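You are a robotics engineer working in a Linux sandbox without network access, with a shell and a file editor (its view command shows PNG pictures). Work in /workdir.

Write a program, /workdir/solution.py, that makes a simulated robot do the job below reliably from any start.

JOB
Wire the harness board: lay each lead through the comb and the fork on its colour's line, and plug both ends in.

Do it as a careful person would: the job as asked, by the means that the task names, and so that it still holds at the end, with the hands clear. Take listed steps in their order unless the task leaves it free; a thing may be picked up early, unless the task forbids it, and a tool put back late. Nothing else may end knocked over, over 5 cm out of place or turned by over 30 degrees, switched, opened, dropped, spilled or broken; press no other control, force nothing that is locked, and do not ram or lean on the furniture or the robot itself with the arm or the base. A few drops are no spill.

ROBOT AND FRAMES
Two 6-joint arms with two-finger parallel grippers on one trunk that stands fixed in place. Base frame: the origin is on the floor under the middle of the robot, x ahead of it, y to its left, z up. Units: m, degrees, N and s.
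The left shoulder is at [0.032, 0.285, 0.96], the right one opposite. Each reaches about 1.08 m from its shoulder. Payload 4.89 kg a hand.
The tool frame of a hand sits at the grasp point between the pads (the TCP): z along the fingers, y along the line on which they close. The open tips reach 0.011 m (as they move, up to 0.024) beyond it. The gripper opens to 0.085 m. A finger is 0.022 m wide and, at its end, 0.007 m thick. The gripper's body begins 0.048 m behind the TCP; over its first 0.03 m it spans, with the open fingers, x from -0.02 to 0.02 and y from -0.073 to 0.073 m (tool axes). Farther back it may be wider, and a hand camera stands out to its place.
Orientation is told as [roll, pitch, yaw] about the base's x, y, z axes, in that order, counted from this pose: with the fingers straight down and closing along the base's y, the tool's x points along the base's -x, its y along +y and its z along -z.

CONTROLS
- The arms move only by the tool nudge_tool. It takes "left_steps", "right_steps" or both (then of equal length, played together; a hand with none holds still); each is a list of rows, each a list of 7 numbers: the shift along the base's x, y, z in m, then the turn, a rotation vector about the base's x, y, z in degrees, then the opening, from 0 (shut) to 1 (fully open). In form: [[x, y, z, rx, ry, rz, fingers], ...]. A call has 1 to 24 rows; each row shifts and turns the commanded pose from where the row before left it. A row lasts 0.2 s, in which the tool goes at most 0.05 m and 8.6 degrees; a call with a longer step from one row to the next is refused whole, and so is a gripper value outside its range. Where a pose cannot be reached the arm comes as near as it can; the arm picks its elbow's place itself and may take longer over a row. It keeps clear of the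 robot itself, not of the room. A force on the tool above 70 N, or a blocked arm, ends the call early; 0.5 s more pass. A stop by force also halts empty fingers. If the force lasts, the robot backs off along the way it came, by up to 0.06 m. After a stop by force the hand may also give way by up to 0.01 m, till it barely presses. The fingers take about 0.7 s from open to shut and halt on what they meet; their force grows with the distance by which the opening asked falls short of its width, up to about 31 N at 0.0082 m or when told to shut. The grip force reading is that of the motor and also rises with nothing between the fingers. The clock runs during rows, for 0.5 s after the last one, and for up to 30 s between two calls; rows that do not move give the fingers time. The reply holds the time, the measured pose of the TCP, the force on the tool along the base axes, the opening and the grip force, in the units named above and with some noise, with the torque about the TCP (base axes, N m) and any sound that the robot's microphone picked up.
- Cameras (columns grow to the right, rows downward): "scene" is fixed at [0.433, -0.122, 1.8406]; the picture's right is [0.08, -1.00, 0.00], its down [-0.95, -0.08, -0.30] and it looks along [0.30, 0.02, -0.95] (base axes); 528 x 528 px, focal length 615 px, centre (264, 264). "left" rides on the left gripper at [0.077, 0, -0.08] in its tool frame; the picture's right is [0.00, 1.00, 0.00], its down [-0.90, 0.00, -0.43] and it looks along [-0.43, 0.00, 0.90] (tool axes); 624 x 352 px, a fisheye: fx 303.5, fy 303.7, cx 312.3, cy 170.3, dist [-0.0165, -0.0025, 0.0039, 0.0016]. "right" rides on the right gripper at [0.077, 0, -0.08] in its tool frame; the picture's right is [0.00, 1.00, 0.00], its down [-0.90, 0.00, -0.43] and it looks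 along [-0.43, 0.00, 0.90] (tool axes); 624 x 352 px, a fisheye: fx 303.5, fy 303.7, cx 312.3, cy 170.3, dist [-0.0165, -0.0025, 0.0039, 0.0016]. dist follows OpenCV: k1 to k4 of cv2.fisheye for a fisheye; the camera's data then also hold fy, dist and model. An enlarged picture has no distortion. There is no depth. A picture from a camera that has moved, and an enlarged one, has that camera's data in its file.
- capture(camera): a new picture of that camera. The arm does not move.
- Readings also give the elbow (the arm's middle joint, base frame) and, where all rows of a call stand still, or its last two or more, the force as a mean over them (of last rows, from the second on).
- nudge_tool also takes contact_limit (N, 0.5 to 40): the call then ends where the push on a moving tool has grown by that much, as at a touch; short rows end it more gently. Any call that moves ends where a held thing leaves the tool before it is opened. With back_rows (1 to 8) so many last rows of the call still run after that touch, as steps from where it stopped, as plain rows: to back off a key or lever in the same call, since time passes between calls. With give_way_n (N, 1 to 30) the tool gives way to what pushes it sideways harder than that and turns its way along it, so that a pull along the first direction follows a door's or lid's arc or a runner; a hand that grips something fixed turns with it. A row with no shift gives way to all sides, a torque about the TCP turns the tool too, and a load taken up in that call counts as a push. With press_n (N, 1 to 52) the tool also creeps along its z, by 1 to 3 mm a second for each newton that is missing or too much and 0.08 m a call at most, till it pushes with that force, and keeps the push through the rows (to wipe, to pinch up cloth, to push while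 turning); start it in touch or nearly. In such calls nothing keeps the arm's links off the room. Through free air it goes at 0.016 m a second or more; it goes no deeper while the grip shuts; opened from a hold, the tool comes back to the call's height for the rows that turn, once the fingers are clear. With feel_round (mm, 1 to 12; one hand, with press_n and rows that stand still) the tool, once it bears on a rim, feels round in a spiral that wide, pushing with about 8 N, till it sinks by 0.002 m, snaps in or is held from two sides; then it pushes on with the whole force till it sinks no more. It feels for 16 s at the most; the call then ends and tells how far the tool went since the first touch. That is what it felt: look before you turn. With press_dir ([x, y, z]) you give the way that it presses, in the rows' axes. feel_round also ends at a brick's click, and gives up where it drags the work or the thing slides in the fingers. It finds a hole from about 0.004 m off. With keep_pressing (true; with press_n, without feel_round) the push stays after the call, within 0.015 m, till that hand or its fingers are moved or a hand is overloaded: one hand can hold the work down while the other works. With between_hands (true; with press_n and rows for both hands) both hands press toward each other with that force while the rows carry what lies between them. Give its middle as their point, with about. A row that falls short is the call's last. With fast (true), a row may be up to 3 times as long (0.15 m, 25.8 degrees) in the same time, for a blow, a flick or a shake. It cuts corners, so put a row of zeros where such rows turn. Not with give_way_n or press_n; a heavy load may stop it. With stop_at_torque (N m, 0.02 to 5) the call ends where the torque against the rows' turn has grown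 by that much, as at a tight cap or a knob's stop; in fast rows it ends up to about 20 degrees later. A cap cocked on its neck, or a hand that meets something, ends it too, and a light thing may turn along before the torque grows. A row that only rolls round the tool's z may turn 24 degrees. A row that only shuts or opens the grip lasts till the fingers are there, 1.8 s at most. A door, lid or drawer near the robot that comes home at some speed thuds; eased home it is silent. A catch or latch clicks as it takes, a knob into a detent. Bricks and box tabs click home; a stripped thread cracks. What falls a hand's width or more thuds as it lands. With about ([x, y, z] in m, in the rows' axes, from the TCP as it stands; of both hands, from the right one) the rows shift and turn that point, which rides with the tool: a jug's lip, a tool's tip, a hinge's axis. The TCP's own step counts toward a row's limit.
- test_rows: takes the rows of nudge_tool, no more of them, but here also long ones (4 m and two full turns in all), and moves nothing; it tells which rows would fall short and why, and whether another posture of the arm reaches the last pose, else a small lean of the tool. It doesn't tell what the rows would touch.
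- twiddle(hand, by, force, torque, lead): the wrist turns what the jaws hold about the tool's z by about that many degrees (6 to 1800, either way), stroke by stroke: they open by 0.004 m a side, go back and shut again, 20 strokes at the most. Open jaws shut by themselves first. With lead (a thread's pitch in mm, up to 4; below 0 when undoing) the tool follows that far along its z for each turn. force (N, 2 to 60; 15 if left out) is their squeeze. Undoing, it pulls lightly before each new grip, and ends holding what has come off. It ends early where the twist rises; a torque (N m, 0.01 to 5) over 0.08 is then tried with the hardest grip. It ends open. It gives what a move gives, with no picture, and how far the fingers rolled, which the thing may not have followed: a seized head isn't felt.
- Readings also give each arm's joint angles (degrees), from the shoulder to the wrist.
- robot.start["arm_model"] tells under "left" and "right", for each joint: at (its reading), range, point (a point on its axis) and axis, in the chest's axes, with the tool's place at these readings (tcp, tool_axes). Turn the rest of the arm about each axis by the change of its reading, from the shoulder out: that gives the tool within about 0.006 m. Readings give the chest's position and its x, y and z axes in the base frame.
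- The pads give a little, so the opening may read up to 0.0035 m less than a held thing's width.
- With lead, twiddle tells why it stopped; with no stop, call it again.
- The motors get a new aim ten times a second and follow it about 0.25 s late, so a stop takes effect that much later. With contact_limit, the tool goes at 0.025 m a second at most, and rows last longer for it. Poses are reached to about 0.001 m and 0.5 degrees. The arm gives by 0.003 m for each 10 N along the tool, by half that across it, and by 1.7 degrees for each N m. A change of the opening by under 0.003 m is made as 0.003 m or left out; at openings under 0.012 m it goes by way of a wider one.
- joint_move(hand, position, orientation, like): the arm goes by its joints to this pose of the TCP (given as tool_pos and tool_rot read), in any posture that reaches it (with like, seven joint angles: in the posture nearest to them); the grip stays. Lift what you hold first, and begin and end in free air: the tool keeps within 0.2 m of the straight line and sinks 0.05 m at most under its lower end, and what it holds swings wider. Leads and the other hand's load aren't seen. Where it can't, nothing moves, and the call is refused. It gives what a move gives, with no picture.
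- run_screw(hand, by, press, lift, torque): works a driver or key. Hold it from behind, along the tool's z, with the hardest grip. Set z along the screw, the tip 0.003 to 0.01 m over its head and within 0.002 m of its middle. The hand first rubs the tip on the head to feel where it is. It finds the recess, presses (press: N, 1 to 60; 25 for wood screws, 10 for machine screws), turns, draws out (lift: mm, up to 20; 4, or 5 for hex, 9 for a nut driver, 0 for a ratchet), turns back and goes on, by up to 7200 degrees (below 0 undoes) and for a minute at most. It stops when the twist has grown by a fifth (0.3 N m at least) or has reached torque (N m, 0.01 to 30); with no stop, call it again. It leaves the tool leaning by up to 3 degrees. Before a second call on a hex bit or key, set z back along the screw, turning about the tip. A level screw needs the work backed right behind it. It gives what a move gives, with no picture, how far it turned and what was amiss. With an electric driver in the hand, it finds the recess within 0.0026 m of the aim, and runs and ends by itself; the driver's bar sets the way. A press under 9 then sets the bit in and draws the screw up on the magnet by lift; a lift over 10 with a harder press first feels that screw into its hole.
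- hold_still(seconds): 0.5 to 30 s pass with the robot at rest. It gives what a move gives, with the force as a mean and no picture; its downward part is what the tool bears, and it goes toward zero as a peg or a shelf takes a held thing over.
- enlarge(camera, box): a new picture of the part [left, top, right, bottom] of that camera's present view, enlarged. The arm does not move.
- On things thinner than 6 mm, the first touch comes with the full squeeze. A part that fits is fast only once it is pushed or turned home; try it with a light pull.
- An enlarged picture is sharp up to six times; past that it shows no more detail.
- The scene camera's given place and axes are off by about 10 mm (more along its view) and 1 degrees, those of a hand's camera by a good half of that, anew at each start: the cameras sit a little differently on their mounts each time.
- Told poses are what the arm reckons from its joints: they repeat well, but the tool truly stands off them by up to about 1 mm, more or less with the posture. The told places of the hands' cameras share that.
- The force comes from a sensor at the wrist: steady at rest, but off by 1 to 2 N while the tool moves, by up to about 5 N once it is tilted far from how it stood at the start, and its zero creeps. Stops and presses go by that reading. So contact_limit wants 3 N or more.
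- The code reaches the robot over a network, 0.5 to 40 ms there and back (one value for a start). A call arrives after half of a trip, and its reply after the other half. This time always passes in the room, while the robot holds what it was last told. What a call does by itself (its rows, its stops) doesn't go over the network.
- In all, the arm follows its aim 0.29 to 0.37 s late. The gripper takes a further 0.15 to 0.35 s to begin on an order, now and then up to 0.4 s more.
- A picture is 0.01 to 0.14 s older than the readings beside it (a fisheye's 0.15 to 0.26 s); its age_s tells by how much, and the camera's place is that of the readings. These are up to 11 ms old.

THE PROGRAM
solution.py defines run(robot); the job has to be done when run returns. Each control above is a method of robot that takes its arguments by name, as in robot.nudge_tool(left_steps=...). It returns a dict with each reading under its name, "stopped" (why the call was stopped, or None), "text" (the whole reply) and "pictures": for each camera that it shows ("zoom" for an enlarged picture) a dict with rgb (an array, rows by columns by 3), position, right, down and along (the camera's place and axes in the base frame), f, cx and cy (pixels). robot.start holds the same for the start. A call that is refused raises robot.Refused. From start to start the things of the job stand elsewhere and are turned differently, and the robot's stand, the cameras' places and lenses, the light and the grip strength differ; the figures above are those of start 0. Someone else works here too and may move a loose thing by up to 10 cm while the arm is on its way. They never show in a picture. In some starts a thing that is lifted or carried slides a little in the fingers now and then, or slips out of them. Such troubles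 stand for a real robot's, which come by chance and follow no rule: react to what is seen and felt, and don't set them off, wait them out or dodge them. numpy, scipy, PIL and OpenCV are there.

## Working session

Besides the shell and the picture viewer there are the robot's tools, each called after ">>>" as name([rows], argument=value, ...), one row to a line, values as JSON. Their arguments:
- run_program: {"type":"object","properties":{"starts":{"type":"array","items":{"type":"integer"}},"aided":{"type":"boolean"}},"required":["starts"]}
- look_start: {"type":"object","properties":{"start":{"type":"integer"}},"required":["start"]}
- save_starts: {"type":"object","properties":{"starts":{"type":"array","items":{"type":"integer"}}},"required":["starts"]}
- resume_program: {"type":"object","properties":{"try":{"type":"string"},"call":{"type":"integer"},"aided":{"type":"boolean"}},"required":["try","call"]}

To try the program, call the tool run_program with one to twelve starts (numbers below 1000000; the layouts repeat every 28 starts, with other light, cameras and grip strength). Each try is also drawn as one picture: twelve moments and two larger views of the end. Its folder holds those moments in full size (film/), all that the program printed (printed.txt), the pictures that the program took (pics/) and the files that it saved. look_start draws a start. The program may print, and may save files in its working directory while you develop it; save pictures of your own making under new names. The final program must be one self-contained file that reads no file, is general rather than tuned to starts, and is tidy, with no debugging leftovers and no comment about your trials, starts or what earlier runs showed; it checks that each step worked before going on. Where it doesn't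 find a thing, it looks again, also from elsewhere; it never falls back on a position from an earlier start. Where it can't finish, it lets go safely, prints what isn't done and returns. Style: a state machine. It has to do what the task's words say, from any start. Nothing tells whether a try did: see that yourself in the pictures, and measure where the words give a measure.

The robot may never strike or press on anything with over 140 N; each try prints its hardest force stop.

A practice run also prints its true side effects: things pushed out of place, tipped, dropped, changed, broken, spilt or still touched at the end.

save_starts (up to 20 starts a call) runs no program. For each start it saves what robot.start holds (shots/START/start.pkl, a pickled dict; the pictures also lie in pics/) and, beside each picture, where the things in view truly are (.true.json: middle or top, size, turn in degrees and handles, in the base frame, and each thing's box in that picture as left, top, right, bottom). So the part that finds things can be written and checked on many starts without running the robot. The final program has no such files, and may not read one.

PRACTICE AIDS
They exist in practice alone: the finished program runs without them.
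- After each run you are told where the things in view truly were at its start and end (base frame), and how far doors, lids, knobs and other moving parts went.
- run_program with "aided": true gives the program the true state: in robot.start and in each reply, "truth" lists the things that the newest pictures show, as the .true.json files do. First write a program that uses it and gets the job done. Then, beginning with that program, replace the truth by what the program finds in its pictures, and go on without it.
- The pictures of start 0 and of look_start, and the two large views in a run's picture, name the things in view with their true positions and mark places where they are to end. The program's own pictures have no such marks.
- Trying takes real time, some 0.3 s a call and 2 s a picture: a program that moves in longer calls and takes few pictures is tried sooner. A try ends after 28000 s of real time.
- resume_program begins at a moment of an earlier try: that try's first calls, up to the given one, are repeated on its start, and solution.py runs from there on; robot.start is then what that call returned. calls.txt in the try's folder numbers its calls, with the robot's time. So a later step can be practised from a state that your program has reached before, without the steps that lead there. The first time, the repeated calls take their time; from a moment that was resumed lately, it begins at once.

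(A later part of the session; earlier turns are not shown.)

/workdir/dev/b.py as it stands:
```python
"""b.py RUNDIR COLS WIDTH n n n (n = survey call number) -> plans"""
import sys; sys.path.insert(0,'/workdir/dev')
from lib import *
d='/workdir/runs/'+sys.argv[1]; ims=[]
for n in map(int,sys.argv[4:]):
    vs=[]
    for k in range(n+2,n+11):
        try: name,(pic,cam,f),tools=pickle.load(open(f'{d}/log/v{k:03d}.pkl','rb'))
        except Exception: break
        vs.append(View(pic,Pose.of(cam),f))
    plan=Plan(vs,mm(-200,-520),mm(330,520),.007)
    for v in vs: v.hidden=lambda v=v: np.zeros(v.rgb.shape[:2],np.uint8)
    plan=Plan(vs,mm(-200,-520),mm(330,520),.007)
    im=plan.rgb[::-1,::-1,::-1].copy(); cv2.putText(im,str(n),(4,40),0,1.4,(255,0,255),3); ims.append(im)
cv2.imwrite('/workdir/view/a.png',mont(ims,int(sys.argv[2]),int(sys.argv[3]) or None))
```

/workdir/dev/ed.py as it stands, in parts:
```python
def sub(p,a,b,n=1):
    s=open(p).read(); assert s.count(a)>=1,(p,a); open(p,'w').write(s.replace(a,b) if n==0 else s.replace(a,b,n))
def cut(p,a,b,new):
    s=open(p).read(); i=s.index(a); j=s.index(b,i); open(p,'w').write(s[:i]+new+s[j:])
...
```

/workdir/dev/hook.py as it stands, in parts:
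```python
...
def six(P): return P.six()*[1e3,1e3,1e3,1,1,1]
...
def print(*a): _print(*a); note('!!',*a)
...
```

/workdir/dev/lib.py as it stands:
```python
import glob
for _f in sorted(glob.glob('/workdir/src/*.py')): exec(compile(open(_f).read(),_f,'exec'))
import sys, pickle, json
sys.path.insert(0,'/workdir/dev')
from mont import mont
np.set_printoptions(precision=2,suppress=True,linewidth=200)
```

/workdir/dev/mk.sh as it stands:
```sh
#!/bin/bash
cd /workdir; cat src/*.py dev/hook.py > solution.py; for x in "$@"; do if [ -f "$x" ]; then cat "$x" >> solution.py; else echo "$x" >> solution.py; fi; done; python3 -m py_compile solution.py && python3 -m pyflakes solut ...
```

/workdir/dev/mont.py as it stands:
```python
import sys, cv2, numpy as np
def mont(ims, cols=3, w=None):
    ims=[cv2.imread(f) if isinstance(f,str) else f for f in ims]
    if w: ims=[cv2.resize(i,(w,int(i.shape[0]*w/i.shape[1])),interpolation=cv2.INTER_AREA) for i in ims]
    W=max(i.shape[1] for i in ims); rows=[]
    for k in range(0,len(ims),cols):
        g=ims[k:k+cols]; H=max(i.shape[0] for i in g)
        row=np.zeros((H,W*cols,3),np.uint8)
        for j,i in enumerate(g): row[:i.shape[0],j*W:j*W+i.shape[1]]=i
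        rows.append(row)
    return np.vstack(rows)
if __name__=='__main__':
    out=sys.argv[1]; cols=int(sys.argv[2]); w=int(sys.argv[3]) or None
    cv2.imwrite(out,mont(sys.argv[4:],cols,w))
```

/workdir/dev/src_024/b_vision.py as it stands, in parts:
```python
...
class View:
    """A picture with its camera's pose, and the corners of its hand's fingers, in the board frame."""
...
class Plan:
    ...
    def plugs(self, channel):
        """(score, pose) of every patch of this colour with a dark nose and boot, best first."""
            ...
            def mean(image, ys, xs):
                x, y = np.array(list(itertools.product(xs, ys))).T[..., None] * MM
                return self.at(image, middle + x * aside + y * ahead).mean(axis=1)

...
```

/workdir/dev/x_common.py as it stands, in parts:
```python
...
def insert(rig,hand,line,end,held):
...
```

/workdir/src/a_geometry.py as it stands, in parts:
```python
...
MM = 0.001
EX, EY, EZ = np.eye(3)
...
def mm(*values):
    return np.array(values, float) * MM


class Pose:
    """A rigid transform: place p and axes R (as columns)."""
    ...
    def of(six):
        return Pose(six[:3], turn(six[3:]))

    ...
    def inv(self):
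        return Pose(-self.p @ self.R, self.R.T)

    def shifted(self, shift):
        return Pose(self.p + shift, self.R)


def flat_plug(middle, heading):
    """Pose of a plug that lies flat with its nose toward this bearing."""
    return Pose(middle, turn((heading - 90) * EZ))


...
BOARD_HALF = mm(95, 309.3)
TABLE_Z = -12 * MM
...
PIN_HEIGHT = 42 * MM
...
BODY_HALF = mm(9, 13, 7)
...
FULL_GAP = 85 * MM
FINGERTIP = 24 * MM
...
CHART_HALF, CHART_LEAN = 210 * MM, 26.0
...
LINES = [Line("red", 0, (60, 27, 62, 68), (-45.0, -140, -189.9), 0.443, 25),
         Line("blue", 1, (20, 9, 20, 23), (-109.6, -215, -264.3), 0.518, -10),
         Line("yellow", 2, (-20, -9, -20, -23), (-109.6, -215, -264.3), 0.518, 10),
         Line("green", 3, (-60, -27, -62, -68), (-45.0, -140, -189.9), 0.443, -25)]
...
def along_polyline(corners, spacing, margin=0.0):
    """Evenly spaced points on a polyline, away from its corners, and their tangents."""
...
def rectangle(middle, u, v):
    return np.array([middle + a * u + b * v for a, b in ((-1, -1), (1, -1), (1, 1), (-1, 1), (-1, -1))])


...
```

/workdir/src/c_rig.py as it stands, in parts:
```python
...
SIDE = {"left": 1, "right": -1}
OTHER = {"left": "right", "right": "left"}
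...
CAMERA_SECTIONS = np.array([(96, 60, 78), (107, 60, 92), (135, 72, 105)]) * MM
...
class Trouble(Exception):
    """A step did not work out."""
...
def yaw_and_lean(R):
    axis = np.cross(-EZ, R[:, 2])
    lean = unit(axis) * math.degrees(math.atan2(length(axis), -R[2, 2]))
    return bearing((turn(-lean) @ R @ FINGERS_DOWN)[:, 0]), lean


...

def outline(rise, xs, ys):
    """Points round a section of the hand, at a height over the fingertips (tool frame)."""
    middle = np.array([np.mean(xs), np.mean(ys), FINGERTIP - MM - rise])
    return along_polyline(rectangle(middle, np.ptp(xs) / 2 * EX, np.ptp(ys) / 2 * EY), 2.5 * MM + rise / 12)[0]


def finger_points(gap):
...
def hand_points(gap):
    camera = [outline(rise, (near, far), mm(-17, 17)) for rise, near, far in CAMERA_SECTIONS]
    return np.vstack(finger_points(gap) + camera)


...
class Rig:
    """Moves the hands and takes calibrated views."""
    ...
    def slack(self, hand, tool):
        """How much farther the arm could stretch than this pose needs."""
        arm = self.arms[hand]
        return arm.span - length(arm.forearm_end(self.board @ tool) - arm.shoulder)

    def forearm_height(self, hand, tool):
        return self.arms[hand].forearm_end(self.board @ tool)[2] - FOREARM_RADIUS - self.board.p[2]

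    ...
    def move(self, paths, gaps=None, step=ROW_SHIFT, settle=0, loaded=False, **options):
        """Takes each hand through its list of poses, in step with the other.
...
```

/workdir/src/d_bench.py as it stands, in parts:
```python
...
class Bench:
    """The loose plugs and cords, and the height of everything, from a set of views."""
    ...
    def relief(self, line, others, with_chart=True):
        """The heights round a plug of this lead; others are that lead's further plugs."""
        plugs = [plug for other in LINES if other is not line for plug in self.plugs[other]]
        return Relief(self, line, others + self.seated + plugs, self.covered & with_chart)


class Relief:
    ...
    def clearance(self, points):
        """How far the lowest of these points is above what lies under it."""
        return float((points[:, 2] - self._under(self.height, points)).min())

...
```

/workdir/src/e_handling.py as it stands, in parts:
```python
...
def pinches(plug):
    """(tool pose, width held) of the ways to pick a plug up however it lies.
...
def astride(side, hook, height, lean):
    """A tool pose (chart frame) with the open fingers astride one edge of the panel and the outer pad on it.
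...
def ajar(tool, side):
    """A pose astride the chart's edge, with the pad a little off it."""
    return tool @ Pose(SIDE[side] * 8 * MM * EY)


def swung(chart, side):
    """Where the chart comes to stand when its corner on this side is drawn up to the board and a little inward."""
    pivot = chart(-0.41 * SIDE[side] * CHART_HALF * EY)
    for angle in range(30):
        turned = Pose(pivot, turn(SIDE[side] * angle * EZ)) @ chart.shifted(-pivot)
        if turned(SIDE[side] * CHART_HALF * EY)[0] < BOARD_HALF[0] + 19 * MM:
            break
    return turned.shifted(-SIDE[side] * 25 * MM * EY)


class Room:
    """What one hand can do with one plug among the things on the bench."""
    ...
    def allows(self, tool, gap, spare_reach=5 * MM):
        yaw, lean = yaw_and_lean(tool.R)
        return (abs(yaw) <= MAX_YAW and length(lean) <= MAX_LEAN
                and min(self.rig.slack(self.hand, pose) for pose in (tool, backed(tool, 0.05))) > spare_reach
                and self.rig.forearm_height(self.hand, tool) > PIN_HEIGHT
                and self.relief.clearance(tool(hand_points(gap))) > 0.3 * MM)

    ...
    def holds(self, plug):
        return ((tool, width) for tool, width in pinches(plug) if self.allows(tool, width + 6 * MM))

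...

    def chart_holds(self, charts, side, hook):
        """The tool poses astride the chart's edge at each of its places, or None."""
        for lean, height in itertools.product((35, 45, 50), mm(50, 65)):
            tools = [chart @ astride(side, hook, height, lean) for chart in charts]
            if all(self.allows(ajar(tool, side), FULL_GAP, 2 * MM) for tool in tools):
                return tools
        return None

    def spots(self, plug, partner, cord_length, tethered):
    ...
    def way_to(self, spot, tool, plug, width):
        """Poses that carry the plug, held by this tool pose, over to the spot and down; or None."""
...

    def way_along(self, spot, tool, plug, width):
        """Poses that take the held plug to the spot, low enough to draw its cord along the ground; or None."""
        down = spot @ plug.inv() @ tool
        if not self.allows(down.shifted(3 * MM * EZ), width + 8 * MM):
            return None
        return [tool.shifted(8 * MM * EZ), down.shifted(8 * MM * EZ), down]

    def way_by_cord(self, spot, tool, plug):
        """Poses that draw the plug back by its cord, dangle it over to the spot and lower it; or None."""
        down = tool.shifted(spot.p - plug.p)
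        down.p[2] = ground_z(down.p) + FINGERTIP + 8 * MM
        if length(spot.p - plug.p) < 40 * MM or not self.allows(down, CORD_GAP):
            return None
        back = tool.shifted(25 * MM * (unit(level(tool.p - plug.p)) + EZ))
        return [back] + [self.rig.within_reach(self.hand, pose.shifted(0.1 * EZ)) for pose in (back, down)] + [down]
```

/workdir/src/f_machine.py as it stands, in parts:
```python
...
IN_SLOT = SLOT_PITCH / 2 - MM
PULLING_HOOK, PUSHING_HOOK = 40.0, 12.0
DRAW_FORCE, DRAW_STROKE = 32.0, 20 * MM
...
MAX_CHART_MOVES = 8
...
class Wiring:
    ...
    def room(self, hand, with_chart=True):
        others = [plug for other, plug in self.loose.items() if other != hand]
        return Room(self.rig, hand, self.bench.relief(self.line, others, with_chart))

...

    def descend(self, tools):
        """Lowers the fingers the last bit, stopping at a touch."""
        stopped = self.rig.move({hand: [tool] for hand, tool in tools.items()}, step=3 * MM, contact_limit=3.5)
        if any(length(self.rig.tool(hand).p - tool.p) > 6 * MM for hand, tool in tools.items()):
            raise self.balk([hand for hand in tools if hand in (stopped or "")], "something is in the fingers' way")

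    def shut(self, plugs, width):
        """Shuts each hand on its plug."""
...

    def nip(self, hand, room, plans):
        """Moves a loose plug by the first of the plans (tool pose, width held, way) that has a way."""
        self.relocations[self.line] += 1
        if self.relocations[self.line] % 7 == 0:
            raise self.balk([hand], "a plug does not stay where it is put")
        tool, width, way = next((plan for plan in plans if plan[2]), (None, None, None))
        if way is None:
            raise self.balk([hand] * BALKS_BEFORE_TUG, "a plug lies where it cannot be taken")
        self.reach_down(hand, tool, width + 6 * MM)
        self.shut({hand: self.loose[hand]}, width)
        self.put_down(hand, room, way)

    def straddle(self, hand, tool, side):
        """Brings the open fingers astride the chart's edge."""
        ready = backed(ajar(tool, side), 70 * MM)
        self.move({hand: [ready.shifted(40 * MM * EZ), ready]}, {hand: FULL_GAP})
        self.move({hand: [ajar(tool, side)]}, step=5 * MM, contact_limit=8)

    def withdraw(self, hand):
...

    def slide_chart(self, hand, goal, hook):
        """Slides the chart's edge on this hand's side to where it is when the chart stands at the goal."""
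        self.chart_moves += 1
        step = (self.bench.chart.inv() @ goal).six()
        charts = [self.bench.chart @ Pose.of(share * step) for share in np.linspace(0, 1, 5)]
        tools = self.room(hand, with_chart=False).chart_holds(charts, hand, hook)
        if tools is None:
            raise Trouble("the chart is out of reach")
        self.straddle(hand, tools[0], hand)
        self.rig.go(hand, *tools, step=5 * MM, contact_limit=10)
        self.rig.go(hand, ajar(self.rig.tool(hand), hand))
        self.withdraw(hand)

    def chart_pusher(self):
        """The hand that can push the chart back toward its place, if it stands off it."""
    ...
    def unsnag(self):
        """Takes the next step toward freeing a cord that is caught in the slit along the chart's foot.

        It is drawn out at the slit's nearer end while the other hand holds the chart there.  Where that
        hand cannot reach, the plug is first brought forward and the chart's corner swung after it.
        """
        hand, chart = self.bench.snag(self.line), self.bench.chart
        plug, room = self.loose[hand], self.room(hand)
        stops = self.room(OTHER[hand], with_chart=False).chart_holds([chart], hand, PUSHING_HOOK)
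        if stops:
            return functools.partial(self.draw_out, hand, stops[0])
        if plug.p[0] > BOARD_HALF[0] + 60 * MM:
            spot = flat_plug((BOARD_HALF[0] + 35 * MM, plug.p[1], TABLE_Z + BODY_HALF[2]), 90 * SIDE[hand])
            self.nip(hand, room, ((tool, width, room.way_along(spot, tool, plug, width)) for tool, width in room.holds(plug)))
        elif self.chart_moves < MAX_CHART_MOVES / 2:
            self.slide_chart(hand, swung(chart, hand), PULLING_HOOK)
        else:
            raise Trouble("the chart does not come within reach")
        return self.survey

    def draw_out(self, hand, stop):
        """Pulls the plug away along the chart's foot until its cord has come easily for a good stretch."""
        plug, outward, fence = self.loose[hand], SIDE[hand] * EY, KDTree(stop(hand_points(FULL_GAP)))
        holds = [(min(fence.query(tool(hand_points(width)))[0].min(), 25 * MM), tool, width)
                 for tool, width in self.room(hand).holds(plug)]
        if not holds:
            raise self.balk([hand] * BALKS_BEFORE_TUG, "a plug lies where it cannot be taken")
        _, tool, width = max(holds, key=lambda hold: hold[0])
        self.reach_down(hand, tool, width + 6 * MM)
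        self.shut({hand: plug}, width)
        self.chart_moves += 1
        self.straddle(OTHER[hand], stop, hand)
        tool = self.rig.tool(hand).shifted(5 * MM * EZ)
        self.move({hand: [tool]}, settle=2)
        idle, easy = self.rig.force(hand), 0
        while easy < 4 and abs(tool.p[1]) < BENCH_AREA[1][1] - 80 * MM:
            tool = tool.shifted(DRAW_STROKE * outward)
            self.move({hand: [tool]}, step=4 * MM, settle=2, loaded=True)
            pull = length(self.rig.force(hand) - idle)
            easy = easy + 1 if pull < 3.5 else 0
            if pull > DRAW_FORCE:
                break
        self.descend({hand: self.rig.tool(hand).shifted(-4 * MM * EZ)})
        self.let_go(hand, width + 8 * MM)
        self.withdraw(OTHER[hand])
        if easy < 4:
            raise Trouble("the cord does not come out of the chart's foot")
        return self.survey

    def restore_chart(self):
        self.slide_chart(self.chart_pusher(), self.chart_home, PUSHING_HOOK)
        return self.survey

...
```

View /workdir/view/a.png

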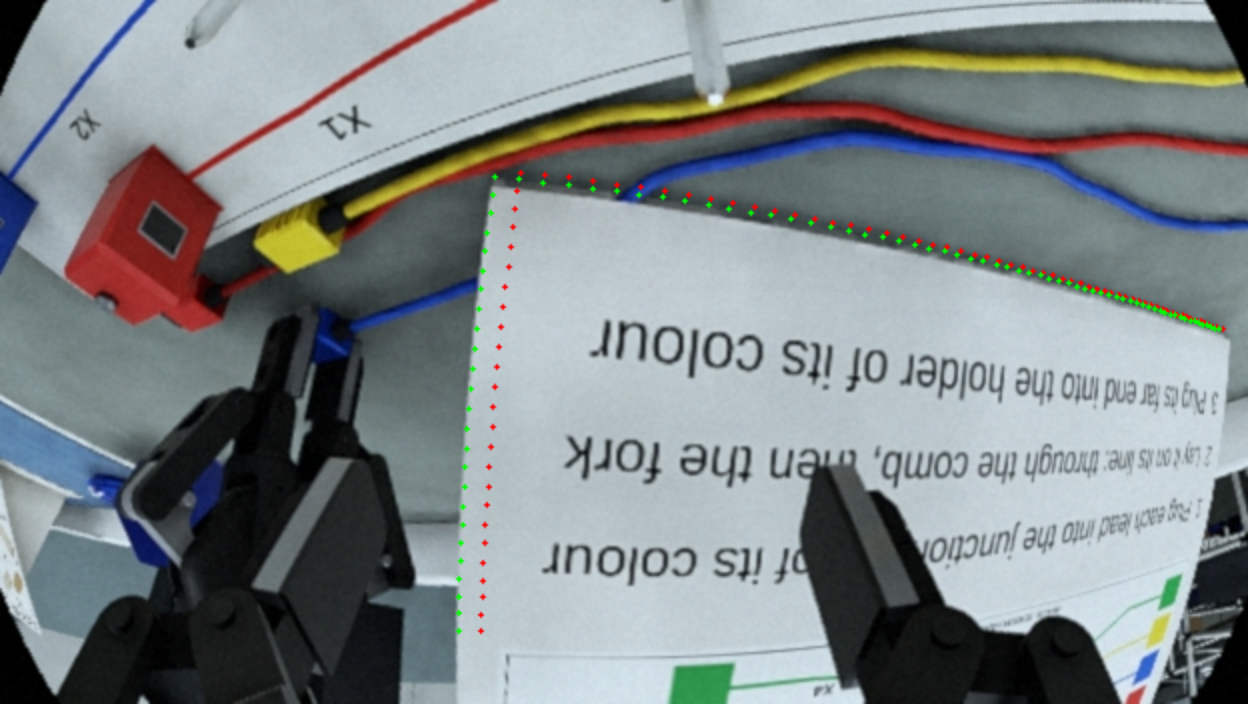

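```bash
cd /workdir; cat > dev/t13.py <<'E'
import sys; sys.path.insert(0,'/workdir/dev')
from lib import *
def load(run):
    d='/workdir/runs/'+run+'/log/'
    st=pickle.load(open(d+'start.pkl','rb'))
    name,_,rg,_=pickle.load(open(sorted(glob.glob(d+'s0*.pkl'))[3],'rb'))
    class R: start=st
    rig=Rig(R); rig.board=Pose.of(dict((k[1],v) for k,v in rg[1])['board'][1])
    vs=[]
    for k in range(16,25):
        name,(pic,cam,f),tools=pickle.load(open(f'{d}v{k:03d}.pkl','rb')); vs.append(View(pic,Pose.of(cam),f))
    return rig,Bench(vs,{l:set() for l in LINES})
if __name__=='__main__':
  for run,near in (('026_start3','left'),('026_start5','right')):
    rig,bench=load(run); far=OTHER[near]; relief=bench.relief(None,[],False)
    print(run,bench.chart.six()*[1e3,1e3,1e3,1,1,1])
    for inward in (0,50,100,150):
      ch=swung(bench.chart,near).shifted(-SIDE[near]*(inward-25)*MM*EY)
      print(' inward',inward,'corner',ch(SIDE[near]*CHART_HALF*EY)*1e3,'yaw',ch.six()[5])
      for hook in (12,20,30,40):
        out=[]
        for lean in (35,45,50,55,60):
          for h in mm(50,65,80,95):
            t=ch@astride(near,hook,h,lean)
            cl=relief.clearance(t(hand_points(FULL_GAP))); fh=rig.forearm_height(far,t)
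            if cl>8*MM and fh>PIN_HEIGHT: out.append((round(rig.slack(far,t)*1e3),lean,round(h*1e3),round(cl*1e3),round(fh*1e3)))
        print('    hook',hook,sorted(out,reverse=True)[:3])
E
python3 dev/t13.py
```

```text
026_start3 [227.5    9.5  -12.     0.     0.     1.25]
 inward 0 corner [112.5  195.48 -12.  ] yaw 23.24837872351904
    hook 12 [(1, 50, 50, 18, 49), (-3, 45, 50, 18, 70), (-4, 50, 65, 32, 64)]
    hook 20 [(-5, 50, 50, 17, 49), (-8, 45, 50, 20, 70), (-9, 55, 65, 21, 42)]
    hook 30 [(-16, 50, 50, 14, 51), (-18, 45, 50, 18, 72), (-21, 55, 65, 20, 44)]
    hook 40 [(-30, 50, 50, 12, 55), (-31, 45, 50, 12, 76), (-36, 50, 65, 27, 70)]
 inward 50 corner [112.5  145.48 -12.  ] yaw 23.24837872351904
    hook 12 [(16, 50, 80, 40, 78), (14, 60, 95, 43, 49), (14, 55, 95, 53, 71)]
    hook 20 [(23, 50, 50, 17, 48), (19, 45, 50, 21, 69), (17, 50, 65, 32, 63)]
    hook 30 [(12, 50, 50, 14, 50), (10, 45, 50, 18, 71), (7, 55, 65, 20, 43)]
    hook 40 [(-1, 50, 50, 12, 54), (-2, 45, 50, 14, 75), (-7, 55, 65, 18, 47)]
 inward 100 corner [112.5   95.48 -12.  ] yaw 23.24837872351904
    hook 12 [(53, 50, 50, 18, 48), (48, 45, 50, 18, 69), (47, 50, 65, 33, 63)]
    hook 20 [(39, 55, 80, 36, 56), (38, 45, 65, 11, 84), (37, 50, 80, 13, 78)]
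    hook 30 [(33, 50, 65, 29, 64), (28, 55, 80, 35, 57), (27, 50, 80, 44, 79)]
    hook 40 [(20, 50, 65, 10, 67), (19, 45, 65, 18, 88), (15, 35, 50, 9, 111)]
 inward 150 corner [112.5   45.48 -12.  ] yaw 23.24837872351904
    hook 12 [(75, 50, 50, 18, 48), (70, 45, 50, 22, 69), (69, 50, 65, 33, 63)]
    hook 20 [(72, 50, 50, 17, 47), (67, 45, 50, 17, 68), (66, 50, 65, 32, 62)]
    hook 30 [(63, 50, 50, 14, 47), (60, 45, 50, 18, 68), (58, 50, 65, 29, 63)]
    hook 40 [(40, 55, 80, 33, 58), (40, 50, 80, 37, 80), (37, 45, 80, 41, 101)]
026_start5 [264.5   16.   -12.     0.     0.   -13.23]
 inward 0 corner [ 113.39 -142.05  -12.  ] yaw -35.23261486839505
    hook 12 [(15, 50, 50, 9, 48), (9, 50, 65, 24, 63), (7, 55, 80, 38, 56)]
    hook 20 [(6, 50, 65, 27, 62), (3, 55, 80, 27, 55), (2, 45, 65, 26, 83)]
    hook 30 [(4, 50, 50, 10, 47), (-6, 55, 80, 35, 56), (-8, 50, 80, 44, 77)]
    hook 40 [(-19, 55, 80, 33, 58), (-19, 50, 80, 42, 80), (-22, 45, 80, 42, 101)]
 inward 50 corner [113.39 -92.05 -12.  ] yaw -35.23261486839505
    hook 12 [(36, 55, 80, 9, 56), (32, 50, 80, 19, 78), (31, 60, 95, 43, 49)]
    hook 20 [(42, 50, 50, 17, 47), (37, 45, 50, 21, 68), (33, 55, 80, 36, 55)]
    hook 30 [(35, 50, 50, 14, 47), (31, 45, 50, 14, 68), (29, 50, 65, 12, 62)]
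    hook 40 [(24, 50, 50, 12, 49), (22, 45, 50, 16, 69), (18, 50, 65, 27, 64)]
 inward 100 corner [113.39 -42.05 -12.  ] yaw -35.23261486839505
    hook 12 [(71, 50, 50, 18, 48), (66, 45, 50, 22, 69), (65, 50, 65, 33, 63)]
    hook 20 [(69, 50, 50, 17, 46), (65, 45, 50, 17, 67), (64, 50, 65, 32, 61)]
    hook 30 [(63, 50, 50, 14, 46), (60, 45, 50, 18, 67), (58, 50, 65, 29, 61)]
    hook 40 [(53, 50, 50, 12, 47), (51, 45, 50, 16, 68), (45, 45, 65, 10, 83)]
 inward 150 corner [113.39   7.95 -12.  ] yaw -35.23261486839505
    hook 12 [(95, 50, 50, 18, 48), (90, 50, 65, 28, 63), (90, 45, 50, 22, 69)]
    hook 20 [(95, 50, 50, 11, 46), (90, 45, 50, 17, 67), (89, 50, 65, 32, 61)]
    hook 30 [(90, 50, 50, 14, 45), (86, 45, 50, 16, 66), (84, 50, 65, 29, 60)]
    hook 40 [(81, 50, 50, 12, 46), (79, 45, 50, 16, 67), (75, 50, 65, 27, 61)]
```

```bash
cd /workdir; cat > dev/t14.py <<'E'
import sys; sys.path.insert(0,'/workdir/dev')
from t13 import *
rig,bench=load('026_start3'); line=LINES[0]
plug=Pose.of(np.r_[mm(253.9,284.9,-3.3),-1.5,0.2,-10.1])
relief=bench.relief(line,[bench.plugs[line][1]]); room=Room(rig,'left',relief)
out=[]
for tool,w in pinches(plug):
    y,l=yaw_and_lean(tool.R)
    out.append((round(rig.slack('left',tool)*1e3),round(y),l.round(),w,round(rig.forearm_height('left',tool)*1e3),round(relief.clearance(tool(hand_points(w+6*MM)))*1e3,1)))
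for o in sorted(out,key=lambda o:-o[0])[:40]: print(o)
hs=list(room.holds(plug)); print(len(hs))
spot = flat_plug((BOARD_HALF[0] + 35 * MM, plug.p[1], TABLE_Z + BODY_HALF[2]), 90)
for tool,w in hs:
    down=spot@plug.inv()@tool; d=down.shifted(3*MM*EZ); print(rig.slack('left',d),rig.forearm_height('left',d),relief.clearance(d(hand_points(w+8*MM))))
E
python3 dev/t14.py; python3 dev/b.py 026_start3 1 1200 24
```

```text
(58, -9, array([-10., -48.,   0.]), np.float64(0.026000000000000002), 29, -0.9)
(58, 171, array([-10., -48.,   0.]), np.float64(0.026000000000000002), 29, -0.9)
(56, -9, array([-10., -48.,   0.]), np.float64(0.026000000000000002), 31, 1.3)
(56, 171, array([-10., -48.,   0.]), np.float64(0.026000000000000002), 31, 1.3)
(54, -9, array([-10., -48.,   0.]), np.float64(0.026000000000000002), 34, 4.4)
(54, 171, array([-10., -48.,   0.]), np.float64(0.026000000000000002), 34, 4.4)
(52, -9, array([-10., -48.,   0.]), np.float64(0.026000000000000002), 37, 7.4)
(52, 171, array([-10., -48.,   0.]), np.float64(0.026000000000000002), 37, 7.4)
(50, -9, array([-10., -48.,   0.]), np.float64(0.026000000000000002), 39, 9.6)
(50, 171, array([-10., -48.,   0.]), np.float64(0.026000000000000002), 39, 9.6)
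(48, -10, array([ -9., -41.,   0.]), np.float64(0.026000000000000002), 62, 1.1)
(48, 170, array([ -9., -41.,   0.]), np.float64(0.026000000000000002), 62, 1.1)
(46, -10, array([ -9., -41.,   0.]), np.float64(0.026000000000000002), 64, 3.1)
(46, 170, array([ -9., -41.,   0.]), np.float64(0.026000000000000002), 64, 3.1)
(43, -10, array([ -9., -41.,   0.]), np.float64(0.026000000000000002), 66, 5.8)
(43, 170, array([ -9., -41.,   0.]), np.float64(0.026000000000000002), 66, 5.8)
(40, -10, array([ -9., -41.,   0.]), np.float64(0.026000000000000002), 69, 8.5)
(40, 170, array([ -9., -41.,   0.]), np.float64(0.026000000000000002), 69, 8.5)
(38, -10, array([ -9., -41.,   0.]), np.float64(0.026000000000000002), 71, 10.5)
(38, 170, array([ -9., -41.,   0.]), np.float64(0.026000000000000002), 71, 10.5)
(32, -10, array([ -7., -34.,   0.]), np.float64(0.026000000000000002), 92, 3.1)
(32, 170, array([ -7., -34.,   0.]), np.float64(0.026000000000000002), 92, 3.1)
(29, -10, array([ -7., -34.,   0.]), np.float64(0.026000000000000002), 94, 4.8)
(29, 170, array([ -7., -34.,   0.]), np.float64(0.026000000000000002), 94, 4.8)
(26, -10, array([ -7., -34.,   0.]), np.float64(0.026000000000000002), 96, 7.1)
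(26, 170, array([ -7., -34.,   0.]), np.float64(0.026000000000000002), 96, 7.1)
(23, -10, array([ -7., -34.,   0.]), np.float64(0.026000000000000002), 99, 9.4)
(23, 170, array([ -7., -34.,   0.]), np.float64(0.026000000000000002), 99, 9.4)
(21, -10, array([ -7., -34.,   0.]), np.float64(0.026000000000000002), 100, 11.1)
(21, 170, array([ -7., -34.,   0.]), np.float64(0.026000000000000002), 100, 11.1)
(11, -10, array([ -6., -27.,   0.]), np.float64(0.026000000000000002), 121, 5.1)
(11, 170, array([ -6., -27.,   0.]), np.float64(0.026000000000000002), 121, 5.1)
(8, -10, array([ -6., -27.,   0.]), np.float64(0.026000000000000002), 122, 6.5)
(8, 170, array([ -6., -27.,   0.]), np.float64(0.026000000000000002), 122, 6.5)
(5, -10, array([ -6., -27.,   0.]), np.float64(0.026000000000000002), 124, 8.4)
(5, 170, array([ -6., -27.,   0.]), np.float64(0.026000000000000002), 124, 8.4)
(1, -10, array([ -6., -27.,   0.]), np.float64(0.026000000000000002), 126, 10.2)
(1, 170, array([ -6., -27.,   0.]), np.float64(0.026000000000000002), 126, 10.2)
(-1, -10, array([ -6., -27.,   0.]), np.float64(0.026000000000000002), 127, 11.6)
(-1, 170, array([ -6., -27.,   0.]), np.float64(0.026000000000000002), 127, 11.6)
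12
0.12821241252800275 0.12248741964506238 -0.0066785257645694054
0.1451580470874857 0.09694221305467787 -0.006032476330121279
0.1307810287749238 0.12107647159100454 -0.006796152109862067
0.14821886358552683 0.09464488647309188 -0.008330618184758873
0.14208746460290678 0.0992395501588691 -0.003734334475483686
0.1604944658593691 0.06692417101909298 -0.017167247163610035
0.15050798656866493 0.09292189855249366 -0.00847425205067372
0.1397781982276003 0.10096255978438695 -0.0020107280845054892
0.1630861314509554 0.06424495748191672 -0.01984724934642027
0.15788876953408815 0.06960339412142391 -0.014487244980799802
0.1650205727123243 0.06223555370013123 -0.021857250983527945
0.15592538898137265 0.071612817632981 -0.012477243343692126
```

View /workdir/view/a.png

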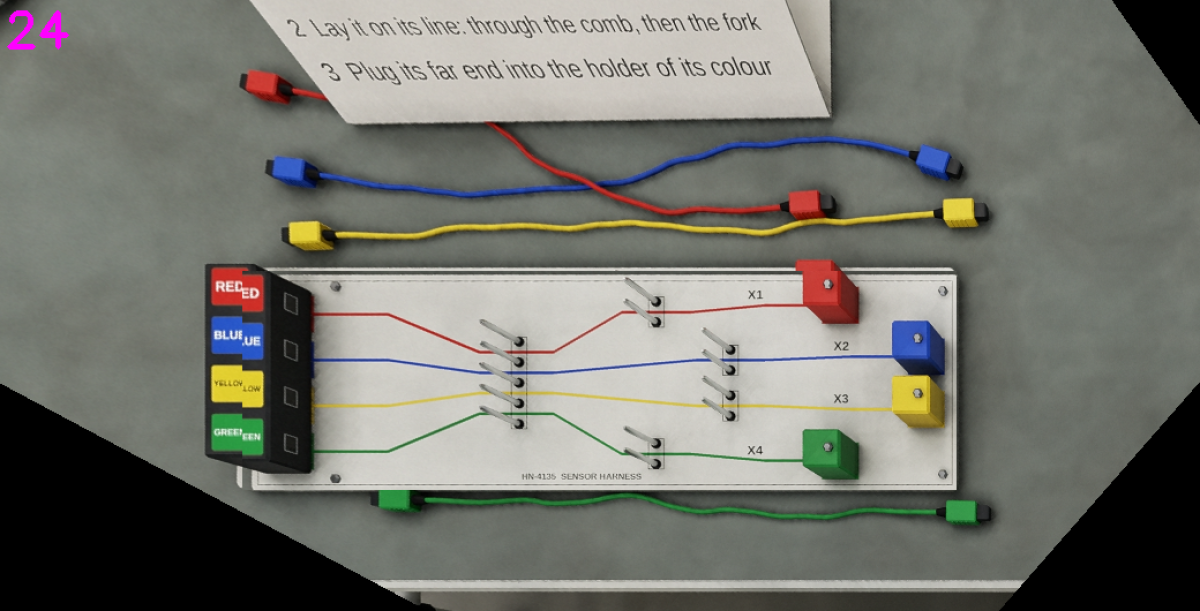

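```bash
cd /workdir; cat dev/ed.py; python3 - <<'E'
exec(open('dev/ed.py').read())
sub(H,'''    return tool @ Pose(SIDE[side] * 8 * MM * EY)''','''    return tool @ Pose(SIDE[side] * 12 * MM * EY)''')
sub(H,'''    """Where the chart comes to stand when its corner on this side is drawn up to the board and a little inward."""''','''    """Where the chart comes to stand when its corner on this side is drawn up to the board."""''')
sub(H,'''    return turned.shifted(-SIDE[side] * 25 * MM * EY)''','''    return turned''')
sub(H,'''    def chart_holds(self, charts, side, hook):
        """The tool poses astride the chart's edge at each of its places, or None."""
        for lean, height in itertools.product((35, 45, 50), mm(50, 65)):
            tools = [chart @ astride(side, hook, height, lean) for chart in charts]
            if all(self.allows(ajar(tool, side), FULL_GAP, 2 * MM) for tool in tools):
                return tools
        return None
''','''    def chart_holds(self, charts, side, hooks, spare_reach=2 * MM):
        """The tool poses astride the chart's edge at each of its places, or None."""
        for hook, lean, height in itertools.product(hooks, (35, 45, 50), mm(50, 65, 80)):
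            tools = [chart @ astride(side, hook, height, lean) for chart in charts]
            if all(self.allows(ajar(tool, side).shifted(-8 * MM * EZ), FULL_GAP, spare_reach) for tool in tools):
                return tools
        return None
''')
cut(H,'    def way_along(self','    def way_by_cord','')
sub(M,'PULLING_HOOK, PUSHING_HOOK = 40.0, 12.0','PULLING_HOOKS, HOLDING_HOOKS, PUSHING_HOOKS = (40,), (40, 30), (30, 20, 12)')
sub(M,'''        self.move({hand: [ajar(tool, side)]}, step=5 * MM, contact_limit=8)
''','''        self.descend({hand: ajar(tool, side)}, 8)
''')
sub(M,'''    def descend(self, tools):
        """Lowers the fingers the last bit, stopping at a touch."""
        stopped = self.rig.move({hand: [tool] for hand, tool in tools.items()}, step=3 * MM, contact_limit=3.5)''','''    def descend(self, tools, touch=3.5):
        """Lowers the fingers the last bit, stopping at a touch."""
        stopped = self.rig.move({hand: [tool] for hand, tool in tools.items()}, step=3 * MM, contact_limit=touch)''')
sub(M,'def slide_chart(self, hand, goal, hook):','def slide_chart(self, hand, goal, hooks):')
sub(M,'chart_holds(charts, hand, hook)','chart_holds(charts, hand, hooks)')
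cut(M,'        plug, room = self.loose[hand], self.room(hand)\n        stops =','    def draw_out','''        plug, room, far_room = self.loose[hand], self.room(hand), self.room(OTHER[hand], with_chart=False)
        stops = far_room.chart_holds([chart], hand, HOLDING_HOOKS)
        if stops:
            return functools.partial(self.draw_out, hand, stops[0])
        if plug.p[0] > BOARD_HALF[0] + 100 * MM:
            spots = [flat_plug((BOARD_HALF[0] + gap, plug.p[1], TABLE_Z + BODY_HALF[2]), 90 * SIDE[hand])
                     for gap in mm(40, 55, 70)]
            self.nip(hand, room, spots)
            return self.survey
        goals = (swung(chart, hand).shifted(-SIDE[hand] * inward * EY) for inward in mm(*range(10, 160, 10)))
        goal = next((goal for goal in goals if far_room.chart_holds([goal], hand, HOLDING_HOOKS, 20 * MM)), None)
        if goal is None or self.chart_moves >= MAX_CHART_MOVES / 2:
            raise Trouble("the chart does not come within reach")
        self.slide_chart(hand, goal, PULLING_HOOKS)
        return self.survey

''')
sub(M,'self.slide_chart(self.chart_pusher(), self.chart_home, PUSHING_HOOK)','self.slide_chart(self.chart_pusher(), self.chart_home, PUSHING_HOOKS)')
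sub(M,'''    def nip(self, hand, room, plans):
        """Moves a loose plug by the first of the plans (tool pose, width held, way) that has a way."""
''','''    def nip(self, hand, room, spots):
        """Moves a loose plug to the first of the spots to which there is a way."""
''')
sub(M,'''        tool, width, way = next((plan for plan in plans if plan[2]), (None, None, None))
''','''        plug = self.loose[hand]
        holds = list(itertools.islice(room.holds(plug), 24))
        plans = ((tool, width, room.way_to(spot, tool, plug, width)) for spot in spots for tool, width in holds)
        tool, width, way = next((plan for plan in plans if plan[2]), (None, None, None))
''')
sub(M,'''        self.shut({hand: self.loose[hand]}, width)
        self.put_down''','''        self.shut({hand: plug}, width)
        self.put_down''')
sub(M,'''        plug, room = self.loose[hand], self.room(hand)
        holds = list(itertools.islice(room.holds(plug), 24))
        self.nip(hand, room, ((tool, width, room.way_to(spot, tool, plug, width))
                              for spot in self.spots(hand, room) for tool, width in holds))
''','''        room = self.room(hand)
        self.nip(hand, room, self.spots(hand, room))
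''')
E
cat > dev/t14.py <<'E'
import sys; sys.path.insert(0,'/workdir/dev')
from t13 import *
for run,li,hand,six in (('026_start3',0,'left',(253.9,284.9,-3.3,-1.5,0.2,-10.1)),('026_start5',1,'right',(250.7,-285.9,-3.7,0.5,-9.3,178.3))):
    rig,bench=load(run); line=LINES[li]
    plug=Pose.of(np.array(six)*[MM,MM,MM,1,1,1])
    for l in LINES:
        if l is not line: bench.plugs[l]=[]
    room=Room(rig,hand,bench.relief(line,[]))
    holds=list(itertools.islice(room.holds(plug),24))
    spots=[flat_plug((BOARD_HALF[0] + gap, plug.p[1], TABLE_Z + BODY_HALF[2]), 90 * SIDE[hand]) for gap in mm(40, 55, 70)]
    plans = ((tool, width, room.way_to(spot, tool, plug, width)) for spot in spots for tool, width in holds)
    tool, width, way = next((plan for plan in plans if plan[2]), (None, None, None))
    print(run,width,[ (p.p*1e3,yaw_and_lean(p.R)) for p in [tool]+way])
    far=Room(rig,OTHER[hand],bench.relief(line,[],False)); near=Room(rig,hand,bench.relief(line,[],False))
    for inward in range(10,160,10):
        g=swung(bench.chart,hand).shifted(-SIDE[hand]*inward*MM*EY)
        t=far.chart_holds([g],hand,HOLDING_HOOKS,20*MM)
        step=(bench.chart.inv()@g).six(); charts=[bench.chart@Pose.of(s*step) for s in np.linspace(0,1,5)]
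        n=near.chart_holds(charts,hand,PULLING_HOOKS)
        print(inward,t and (t[0].p*1e3,yaw_and_lean(t[0].R)),n and (n[0].p*1e3,yaw_and_lean(n[0].R)))
E
python3 dev/t14.py
```

```text
def sub(p,a,b,n=1):
    s=open(p).read(); assert s.count(a)>=1,(p,a); open(p,'w').write(s.replace(a,b) if n==0 else s.replace(a,b,n))
def cut(p,a,b,new):
    s=open(p).read(); i=s.index(a); j=s.index(b,i); open(p,'w').write(s[:i]+new+s[j:])
G='src/a_geometry.py'; V='src/b_vision.py'; R='src/c_rig.py'; B='src/d_bench.py'; H='src/e_handling.py'; M='src/f_machine.py'; D='dev/hook.py'
026_start3 0.026000000000000002 [(array([237.06, 288.54,  20.55]), (-9.723239778444606, array([ -6.28, -27.33,   0.  ]))), (array([229.73, 290.22,  34.68]), (-9.723239778444606, array([ -6.28, -27.33,   0.  ]))), (array([229.73, 290.22,  38.68]), (-9.723239778444606, array([ -6.28, -27.33,   0.  ]))), (array([110.23, 284.9 ,  36.96]), (9.14403736652041e-16, array([  0.  , -28.07,   0.  ]))), (array([110.23, 284.9 ,  32.96]), (9.14403736652041e-16, array([  0.  , -28.07,   0.  ]))), (array([117.75, 284.9 ,  18.84]), (9.14403736652041e-16, array([  0.  , -28.07,   0.  ])))]
10 None (array([235.92, 180.65,  42.86]), (-38.751621276480954, array([-28.17, -35.09,   0.  ])))
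20 None (array([235.92, 180.65,  42.86]), (-38.751621276480954, array([-28.17, -35.09,   0.  ])))
30 None (array([235.92, 180.65,  42.86]), (-38.751621276480954, array([-28.17, -35.09,   0.  ])))
40 None (array([228.61, 180.49,  27.86]), (-38.751621276480954, array([-28.17, -35.09,   0.  ])))
50 None (array([228.61, 180.49,  27.86]), (-38.751621276480954, array([-28.17, -35.09,   0.  ])))
60 None (array([228.61, 180.49,  27.86]), (-38.751621276480954, array([-28.17, -35.09,   0.  ])))
70 None (array([228.61, 180.49,  27.86]), (-38.751621276480954, array([-28.17, -35.09,   0.  ])))
80 None (array([228.61, 180.49,  27.86]), (-38.751621276480954, array([-28.17, -35.09,   0.  ])))
90 (array([137.63,  71.98,  30.22]), (-6.751621276480958, array([ -5.29, -44.69,   0.  ]))) (array([228.61, 180.49,  27.86]), (-38.751621276480954, array([-28.17, -35.09,   0.  ])))
100 None (array([228.61, 180.49,  27.86]), (-38.751621276480954, array([-28.17, -35.09,   0.  ])))
110 (array([144.36,  54.87,  45.22]), (-6.751621276480958, array([ -5.29, -44.69,   0.  ]))) (array([235.92, 180.65,  42.86]), (-38.751621276480954, array([-28.17, -35.09,   0.  ])))
120 (array([132.36,  41.49,  27.86]), (-16.751621276480957, array([-12.97, -43.09,   0.  ]))) (array([228.61, 180.49,  27.86]), (-38.751621276480954, array([-28.17, -35.09,   0.  ])))
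130 (array([139.08,  34.37,  42.86]), (-16.751621276480957, array([-12.97, -43.09,   0.  ]))) (array([235.92, 180.65,  42.86]), (-38.751621276480954, array([-28.17, -35.09,   0.  ])))
140 (array([139.08,  24.37,  42.86]), (-16.751621276480957, array([-12.97, -43.09,   0.  ]))) (array([235.92, 180.65,  42.86]), (-38.751621276480954, array([-28.17, -35.09,   0.  ])))
150 (array([137.25,  14.93,  41.26]), (-16.75162127648096, array([-10.09, -33.51,   0.  ]))) (array([243.24, 180.81,  57.86]), (-38.751621276480954, array([-28.17, -35.09,   0.  ])))
026_start5 0.026000000000000002 [(array([ 243.81, -288.56,   23.48]), (-2.2129205391293145, array([  5.48, -14.17,   0.  ]))), (array([ 239.9 , -290.08,   38.92]), (-2.2129205391293145, array([  5.48, -14.17,   0.  ]))), (array([ 239.9 , -290.08,   42.92]), (-2.2129205391293145, array([  5.48, -14.17,   0.  ]))), (array([ 124.02, -285.9 ,   41.78]), (6.791510662417608e-15, array([  0. , -14.4,   0. ]))), (array([ 124.02, -285.9 ,   37.78]), (6.791510662417608e-15, array([  0. , -14.4,   0. ]))), (array([ 128.  , -285.9 ,   22.28]), (6.791510662417608e-15, array([  0. , -14.4,   0. ])))]
10 None (array([ 235.49, -154.03,   41.26]), (26.767385131604954, array([ 15.76, -31.25,   0.  ])))
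20 None (array([ 228.37, -152.36,   26.26]), (26.767385131604954, array([ 15.76, -31.25,   0.  ])))
30 None (array([ 228.37, -152.36,   26.26]), (26.767385131604954, array([ 15.76, -31.25,   0.  ])))
40 None (array([ 228.37, -152.36,   26.26]), (26.767385131604954, array([ 15.76, -31.25,   0.  ])))
50 (array([144.93, -64.5 ,  30.22]), (-5.23261486839505, array([ -4.1 , -44.81,   0.  ]))) (array([ 228.37, -152.36,   26.26]), (26.767385131604954, array([ 15.76, -31.25,   0.  ])))
60 (array([150.91, -58.72,  45.22]), (-5.23261486839505, array([ -4.1 , -44.81,   0.  ]))) (array([ 228.37, -152.36,   26.26]), (26.767385131604954, array([ 15.76, -31.25,   0.  ])))
70 (array([139.88, -42.92,  27.86]), (4.767385131604952, array([  3.74, -44.84,   0.  ]))) (array([ 228.37, -152.36,   26.26]), (26.767385131604954, array([ 15.76, -31.25,   0.  ])))
80 (array([137.97, -33.08,  26.26]), (4.767385131604953, array([  2.91, -34.88,   0.  ]))) (array([ 228.37, -152.36,   26.26]), (26.767385131604954, array([ 15.76, -31.25,   0.  ])))
90 (array([137.97, -23.08,  26.26]), (4.767385131604953, array([  2.91, -34.88,   0.  ]))) (array([ 228.37, -152.36,   26.26]), (26.767385131604954, array([ 15.76, -31.25,   0.  ])))
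100 (array([137.97, -13.08,  26.26]), (4.767385131604953, array([  2.91, -34.88,   0.  ]))) (array([ 228.37, -152.36,   26.26]), (26.767385131604954, array([ 15.76, -31.25,   0.  ])))
110 (array([137.97,  -3.08,  26.26]), (4.767385131604953, array([  2.91, -34.88,   0.  ]))) (array([ 228.37, -152.36,   26.26]), (26.767385131604954, array([ 15.76, -31.25,   0.  ])))
120 (array([137.97,   6.92,  26.26]), (4.767385131604953, array([  2.91, -34.88,   0.  ]))) (array([ 235.49, -154.03,   41.26]), (26.767385131604954, array([ 15.76, -31.25,   0.  ])))
130 (array([137.97,  16.92,  26.26]), (4.767385131604953, array([  2.91, -34.88,   0.  ]))) (array([ 235.49, -154.03,   41.26]), (26.767385131604954, array([ 15.76, -31.25,   0.  ])))
140 (array([137.97,  26.92,  26.26]), (4.767385131604953, array([  2.91, -34.88,   0.  ]))) (array([ 228.37, -152.36,   26.26]), (26.767385131604954, array([ 15.76, -31.25,   0.  ])))
150 (array([137.97,  36.92,  26.26]), (4.767385131604953, array([  2.91, -34.88,   0.  ]))) (array([ 228.37, -152.36,   26.26]), (26.767385131604954, array([ 15.76, -31.25,   0.  ])))
```

```bash
cd /workdir; python3 - <<'E'
exec(open('dev/ed.py').read())
sub(R,'''def outline(rise, xs, ys):
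    """Points round a section of the hand, at a height over the fingertips (tool frame)."""
    middle = np.array([np.mean(xs), np.mean(ys), FINGERTIP - MM - rise])
    return along_polyline(rectangle(middle, np.ptp(xs) / 2 * EX, np.ptp(ys) / 2 * EY), 2.5 * MM + rise / 12)[0]
''','''def outline(rise, xs, ys):
    """Points round a section of the hand, at a height over the fingertips (tool frame)."""
    middle = np.array([np.mean(xs), np.mean(ys), FINGERTIP - MM - rise])
    spacing = min(6 * MM, 2.5 * MM + rise / 12)
    return along_polyline(rectangle(middle, np.ptp(xs) / 2 * EX, np.ptp(ys) / 2 * EY), spacing)[0]
''')
sub(R,'''for rise, near, far in CAMERA_SECTIONS]''','''for rise, near, far in along_polyline(CAMERA_SECTIONS, 6 * MM)[0]]''')
E
python3 dev/t14.py | cut -c1-200 | grep -v "^026"; bash dev/mk.sh "ABORT=8" "TMAX=1200"
```

```text
10 None (array([243.24, 180.81,  57.86]), (-38.751621276480954, array([-28.17, -35.09,   0.  ])))
20 None (array([243.24, 180.81,  57.86]), (-38.751621276480954, array([-28.17, -35.09,   0.  ])))
30 None (array([243.24, 180.81,  57.86]), (-38.751621276480954, array([-28.17, -35.09,   0.  ])))
40 None (array([235.92, 180.65,  42.86]), (-38.751621276480954, array([-28.17, -35.09,   0.  ])))
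50 None (array([228.61, 180.49,  27.86]), (-38.751621276480954, array([-28.17, -35.09,   0.  ])))
60 None (array([228.61, 180.49,  27.86]), (-38.751621276480954, array([-28.17, -35.09,   0.  ])))
70 None (array([228.61, 180.49,  27.86]), (-38.751621276480954, array([-28.17, -35.09,   0.  ])))
80 None (array([228.61, 180.49,  27.86]), (-38.751621276480954, array([-28.17, -35.09,   0.  ])))
90 (array([137.63,  71.98,  30.22]), (-6.751621276480958, array([ -5.29, -44.69,   0.  ]))) (array([228.61, 180.49,  27.86]), (-38.751621276480954, array([-28.17, -35.09,   0.  ])))
100 None (array([228.61, 180.49,  27.86]), (-38.751621276480954, array([-28.17, -35.09,   0.  ])))
110 (array([151.08,  57.76,  60.22]), (-6.751621276480958, array([ -5.29, -44.69,   0.  ]))) (array([235.92, 180.65,  42.86]), (-38.751621276480954, array([-28.17, -35.09,   0.  ])))
120 (array([151.08,  47.76,  60.22]), (-6.751621276480958, array([ -5.29, -44.69,   0.  ]))) (array([243.24, 180.81,  57.86]), (-38.751621276480954, array([-28.17, -35.09,   0.  ])))
130 (array([142.9 ,  35.04,  43.99]), (-6.751621276480959, array([ -4.11, -34.76,   0.  ]))) (array([243.24, 180.81,  57.86]), (-38.751621276480954, array([-28.17, -35.09,   0.  ])))
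140 (array([145.81,  27.26,  57.86]), (-16.751621276480957, array([-12.97, -43.09,   0.  ]))) (array([243.24, 180.81,  57.86]), (-38.751621276480954, array([-28.17, -35.09,   0.  ])))
150 (array([137.25,  14.93,  41.26]), (-16.75162127648096, array([-10.09, -33.51,   0.  ]))) (array([243.24, 180.81,  57.86]), (-38.751621276480954, array([-28.17, -35.09,   0.  ])))
10 None (array([ 235.49, -154.03,   41.26]), (26.767385131604954, array([ 15.76, -31.25,   0.  ])))
20 None (array([ 235.49, -154.03,   41.26]), (26.767385131604954, array([ 15.76, -31.25,   0.  ])))
30 None (array([ 235.49, -154.03,   41.26]), (26.767385131604954, array([ 15.76, -31.25,   0.  ])))
40 None (array([ 235.49, -154.03,   41.26]), (26.767385131604954, array([ 15.76, -31.25,   0.  ])))
50 (array([144.93, -64.5 ,  30.22]), (-5.23261486839505, array([ -4.1 , -44.81,   0.  ]))) (array([ 235.49, -154.03,   41.26]), (26.767385131604954, array([ 15.76, -31.25,   0.  ])))
60 None (array([ 235.49, -154.03,   41.26]), (26.767385131604954, array([ 15.76, -31.25,   0.  ])))
70 (array([139.88, -42.92,  27.86]), (4.767385131604952, array([  3.74, -44.84,   0.  ]))) (array([ 235.49, -154.03,   41.26]), (26.767385131604954, array([ 15.76, -31.25,   0.  ])))
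80 (array([137.97, -33.08,  26.26]), (4.767385131604953, array([  2.91, -34.88,   0.  ]))) (array([ 235.49, -154.03,   41.26]), (26.767385131604954, array([ 15.76, -31.25,   0.  ])))
90 (array([137.97, -23.08,  26.26]), (4.767385131604953, array([  2.91, -34.88,   0.  ]))) (array([ 235.49, -154.03,   41.26]), (26.767385131604954, array([ 15.76, -31.25,   0.  ])))
100 (array([137.97, -13.08,  26.26]), (4.767385131604953, array([  2.91, -34.88,   0.  ]))) (array([ 228.37, -152.36,   26.26]), (26.767385131604954, array([ 15.76, -31.25,   0.  ])))
110 (array([137.97,  -3.08,  26.26]), (4.767385131604953, array([  2.91, -34.88,   0.  ]))) (array([ 228.37, -152.36,   26.26]), (26.767385131604954, array([ 15.76, -31.25,   0.  ])))
120 (array([137.97,   6.92,  26.26]), (4.767385131604953, array([  2.91, -34.88,   0.  ]))) (array([ 235.49, -154.03,   41.26]), (26.767385131604954, array([ 15.76, -31.25,   0.  ])))
130 (array([137.97,  16.92,  26.26]), (4.767385131604953, array([  2.91, -34.88,   0.  ]))) (array([ 235.49, -154.03,   41.26]), (26.767385131604954, array([ 15.76, -31.25,   0.  ])))
140 (array([137.97,  26.92,  26.26]), (4.767385131604953, array([  2.91, -34.88,   0.  ]))) (array([ 235.49, -154.03,   41.26]), (26.767385131604954, array([ 15.76, -31.25,   0.  ])))
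150 (array([137.97,  36.92,  26.26]), (4.767385131604953, array([  2.91, -34.88,   0.  ]))) (array([ 235.49, -154.03,   41.26]), (26.767385131604954, array([ 15.76, -31.25,   0.  ])))
```

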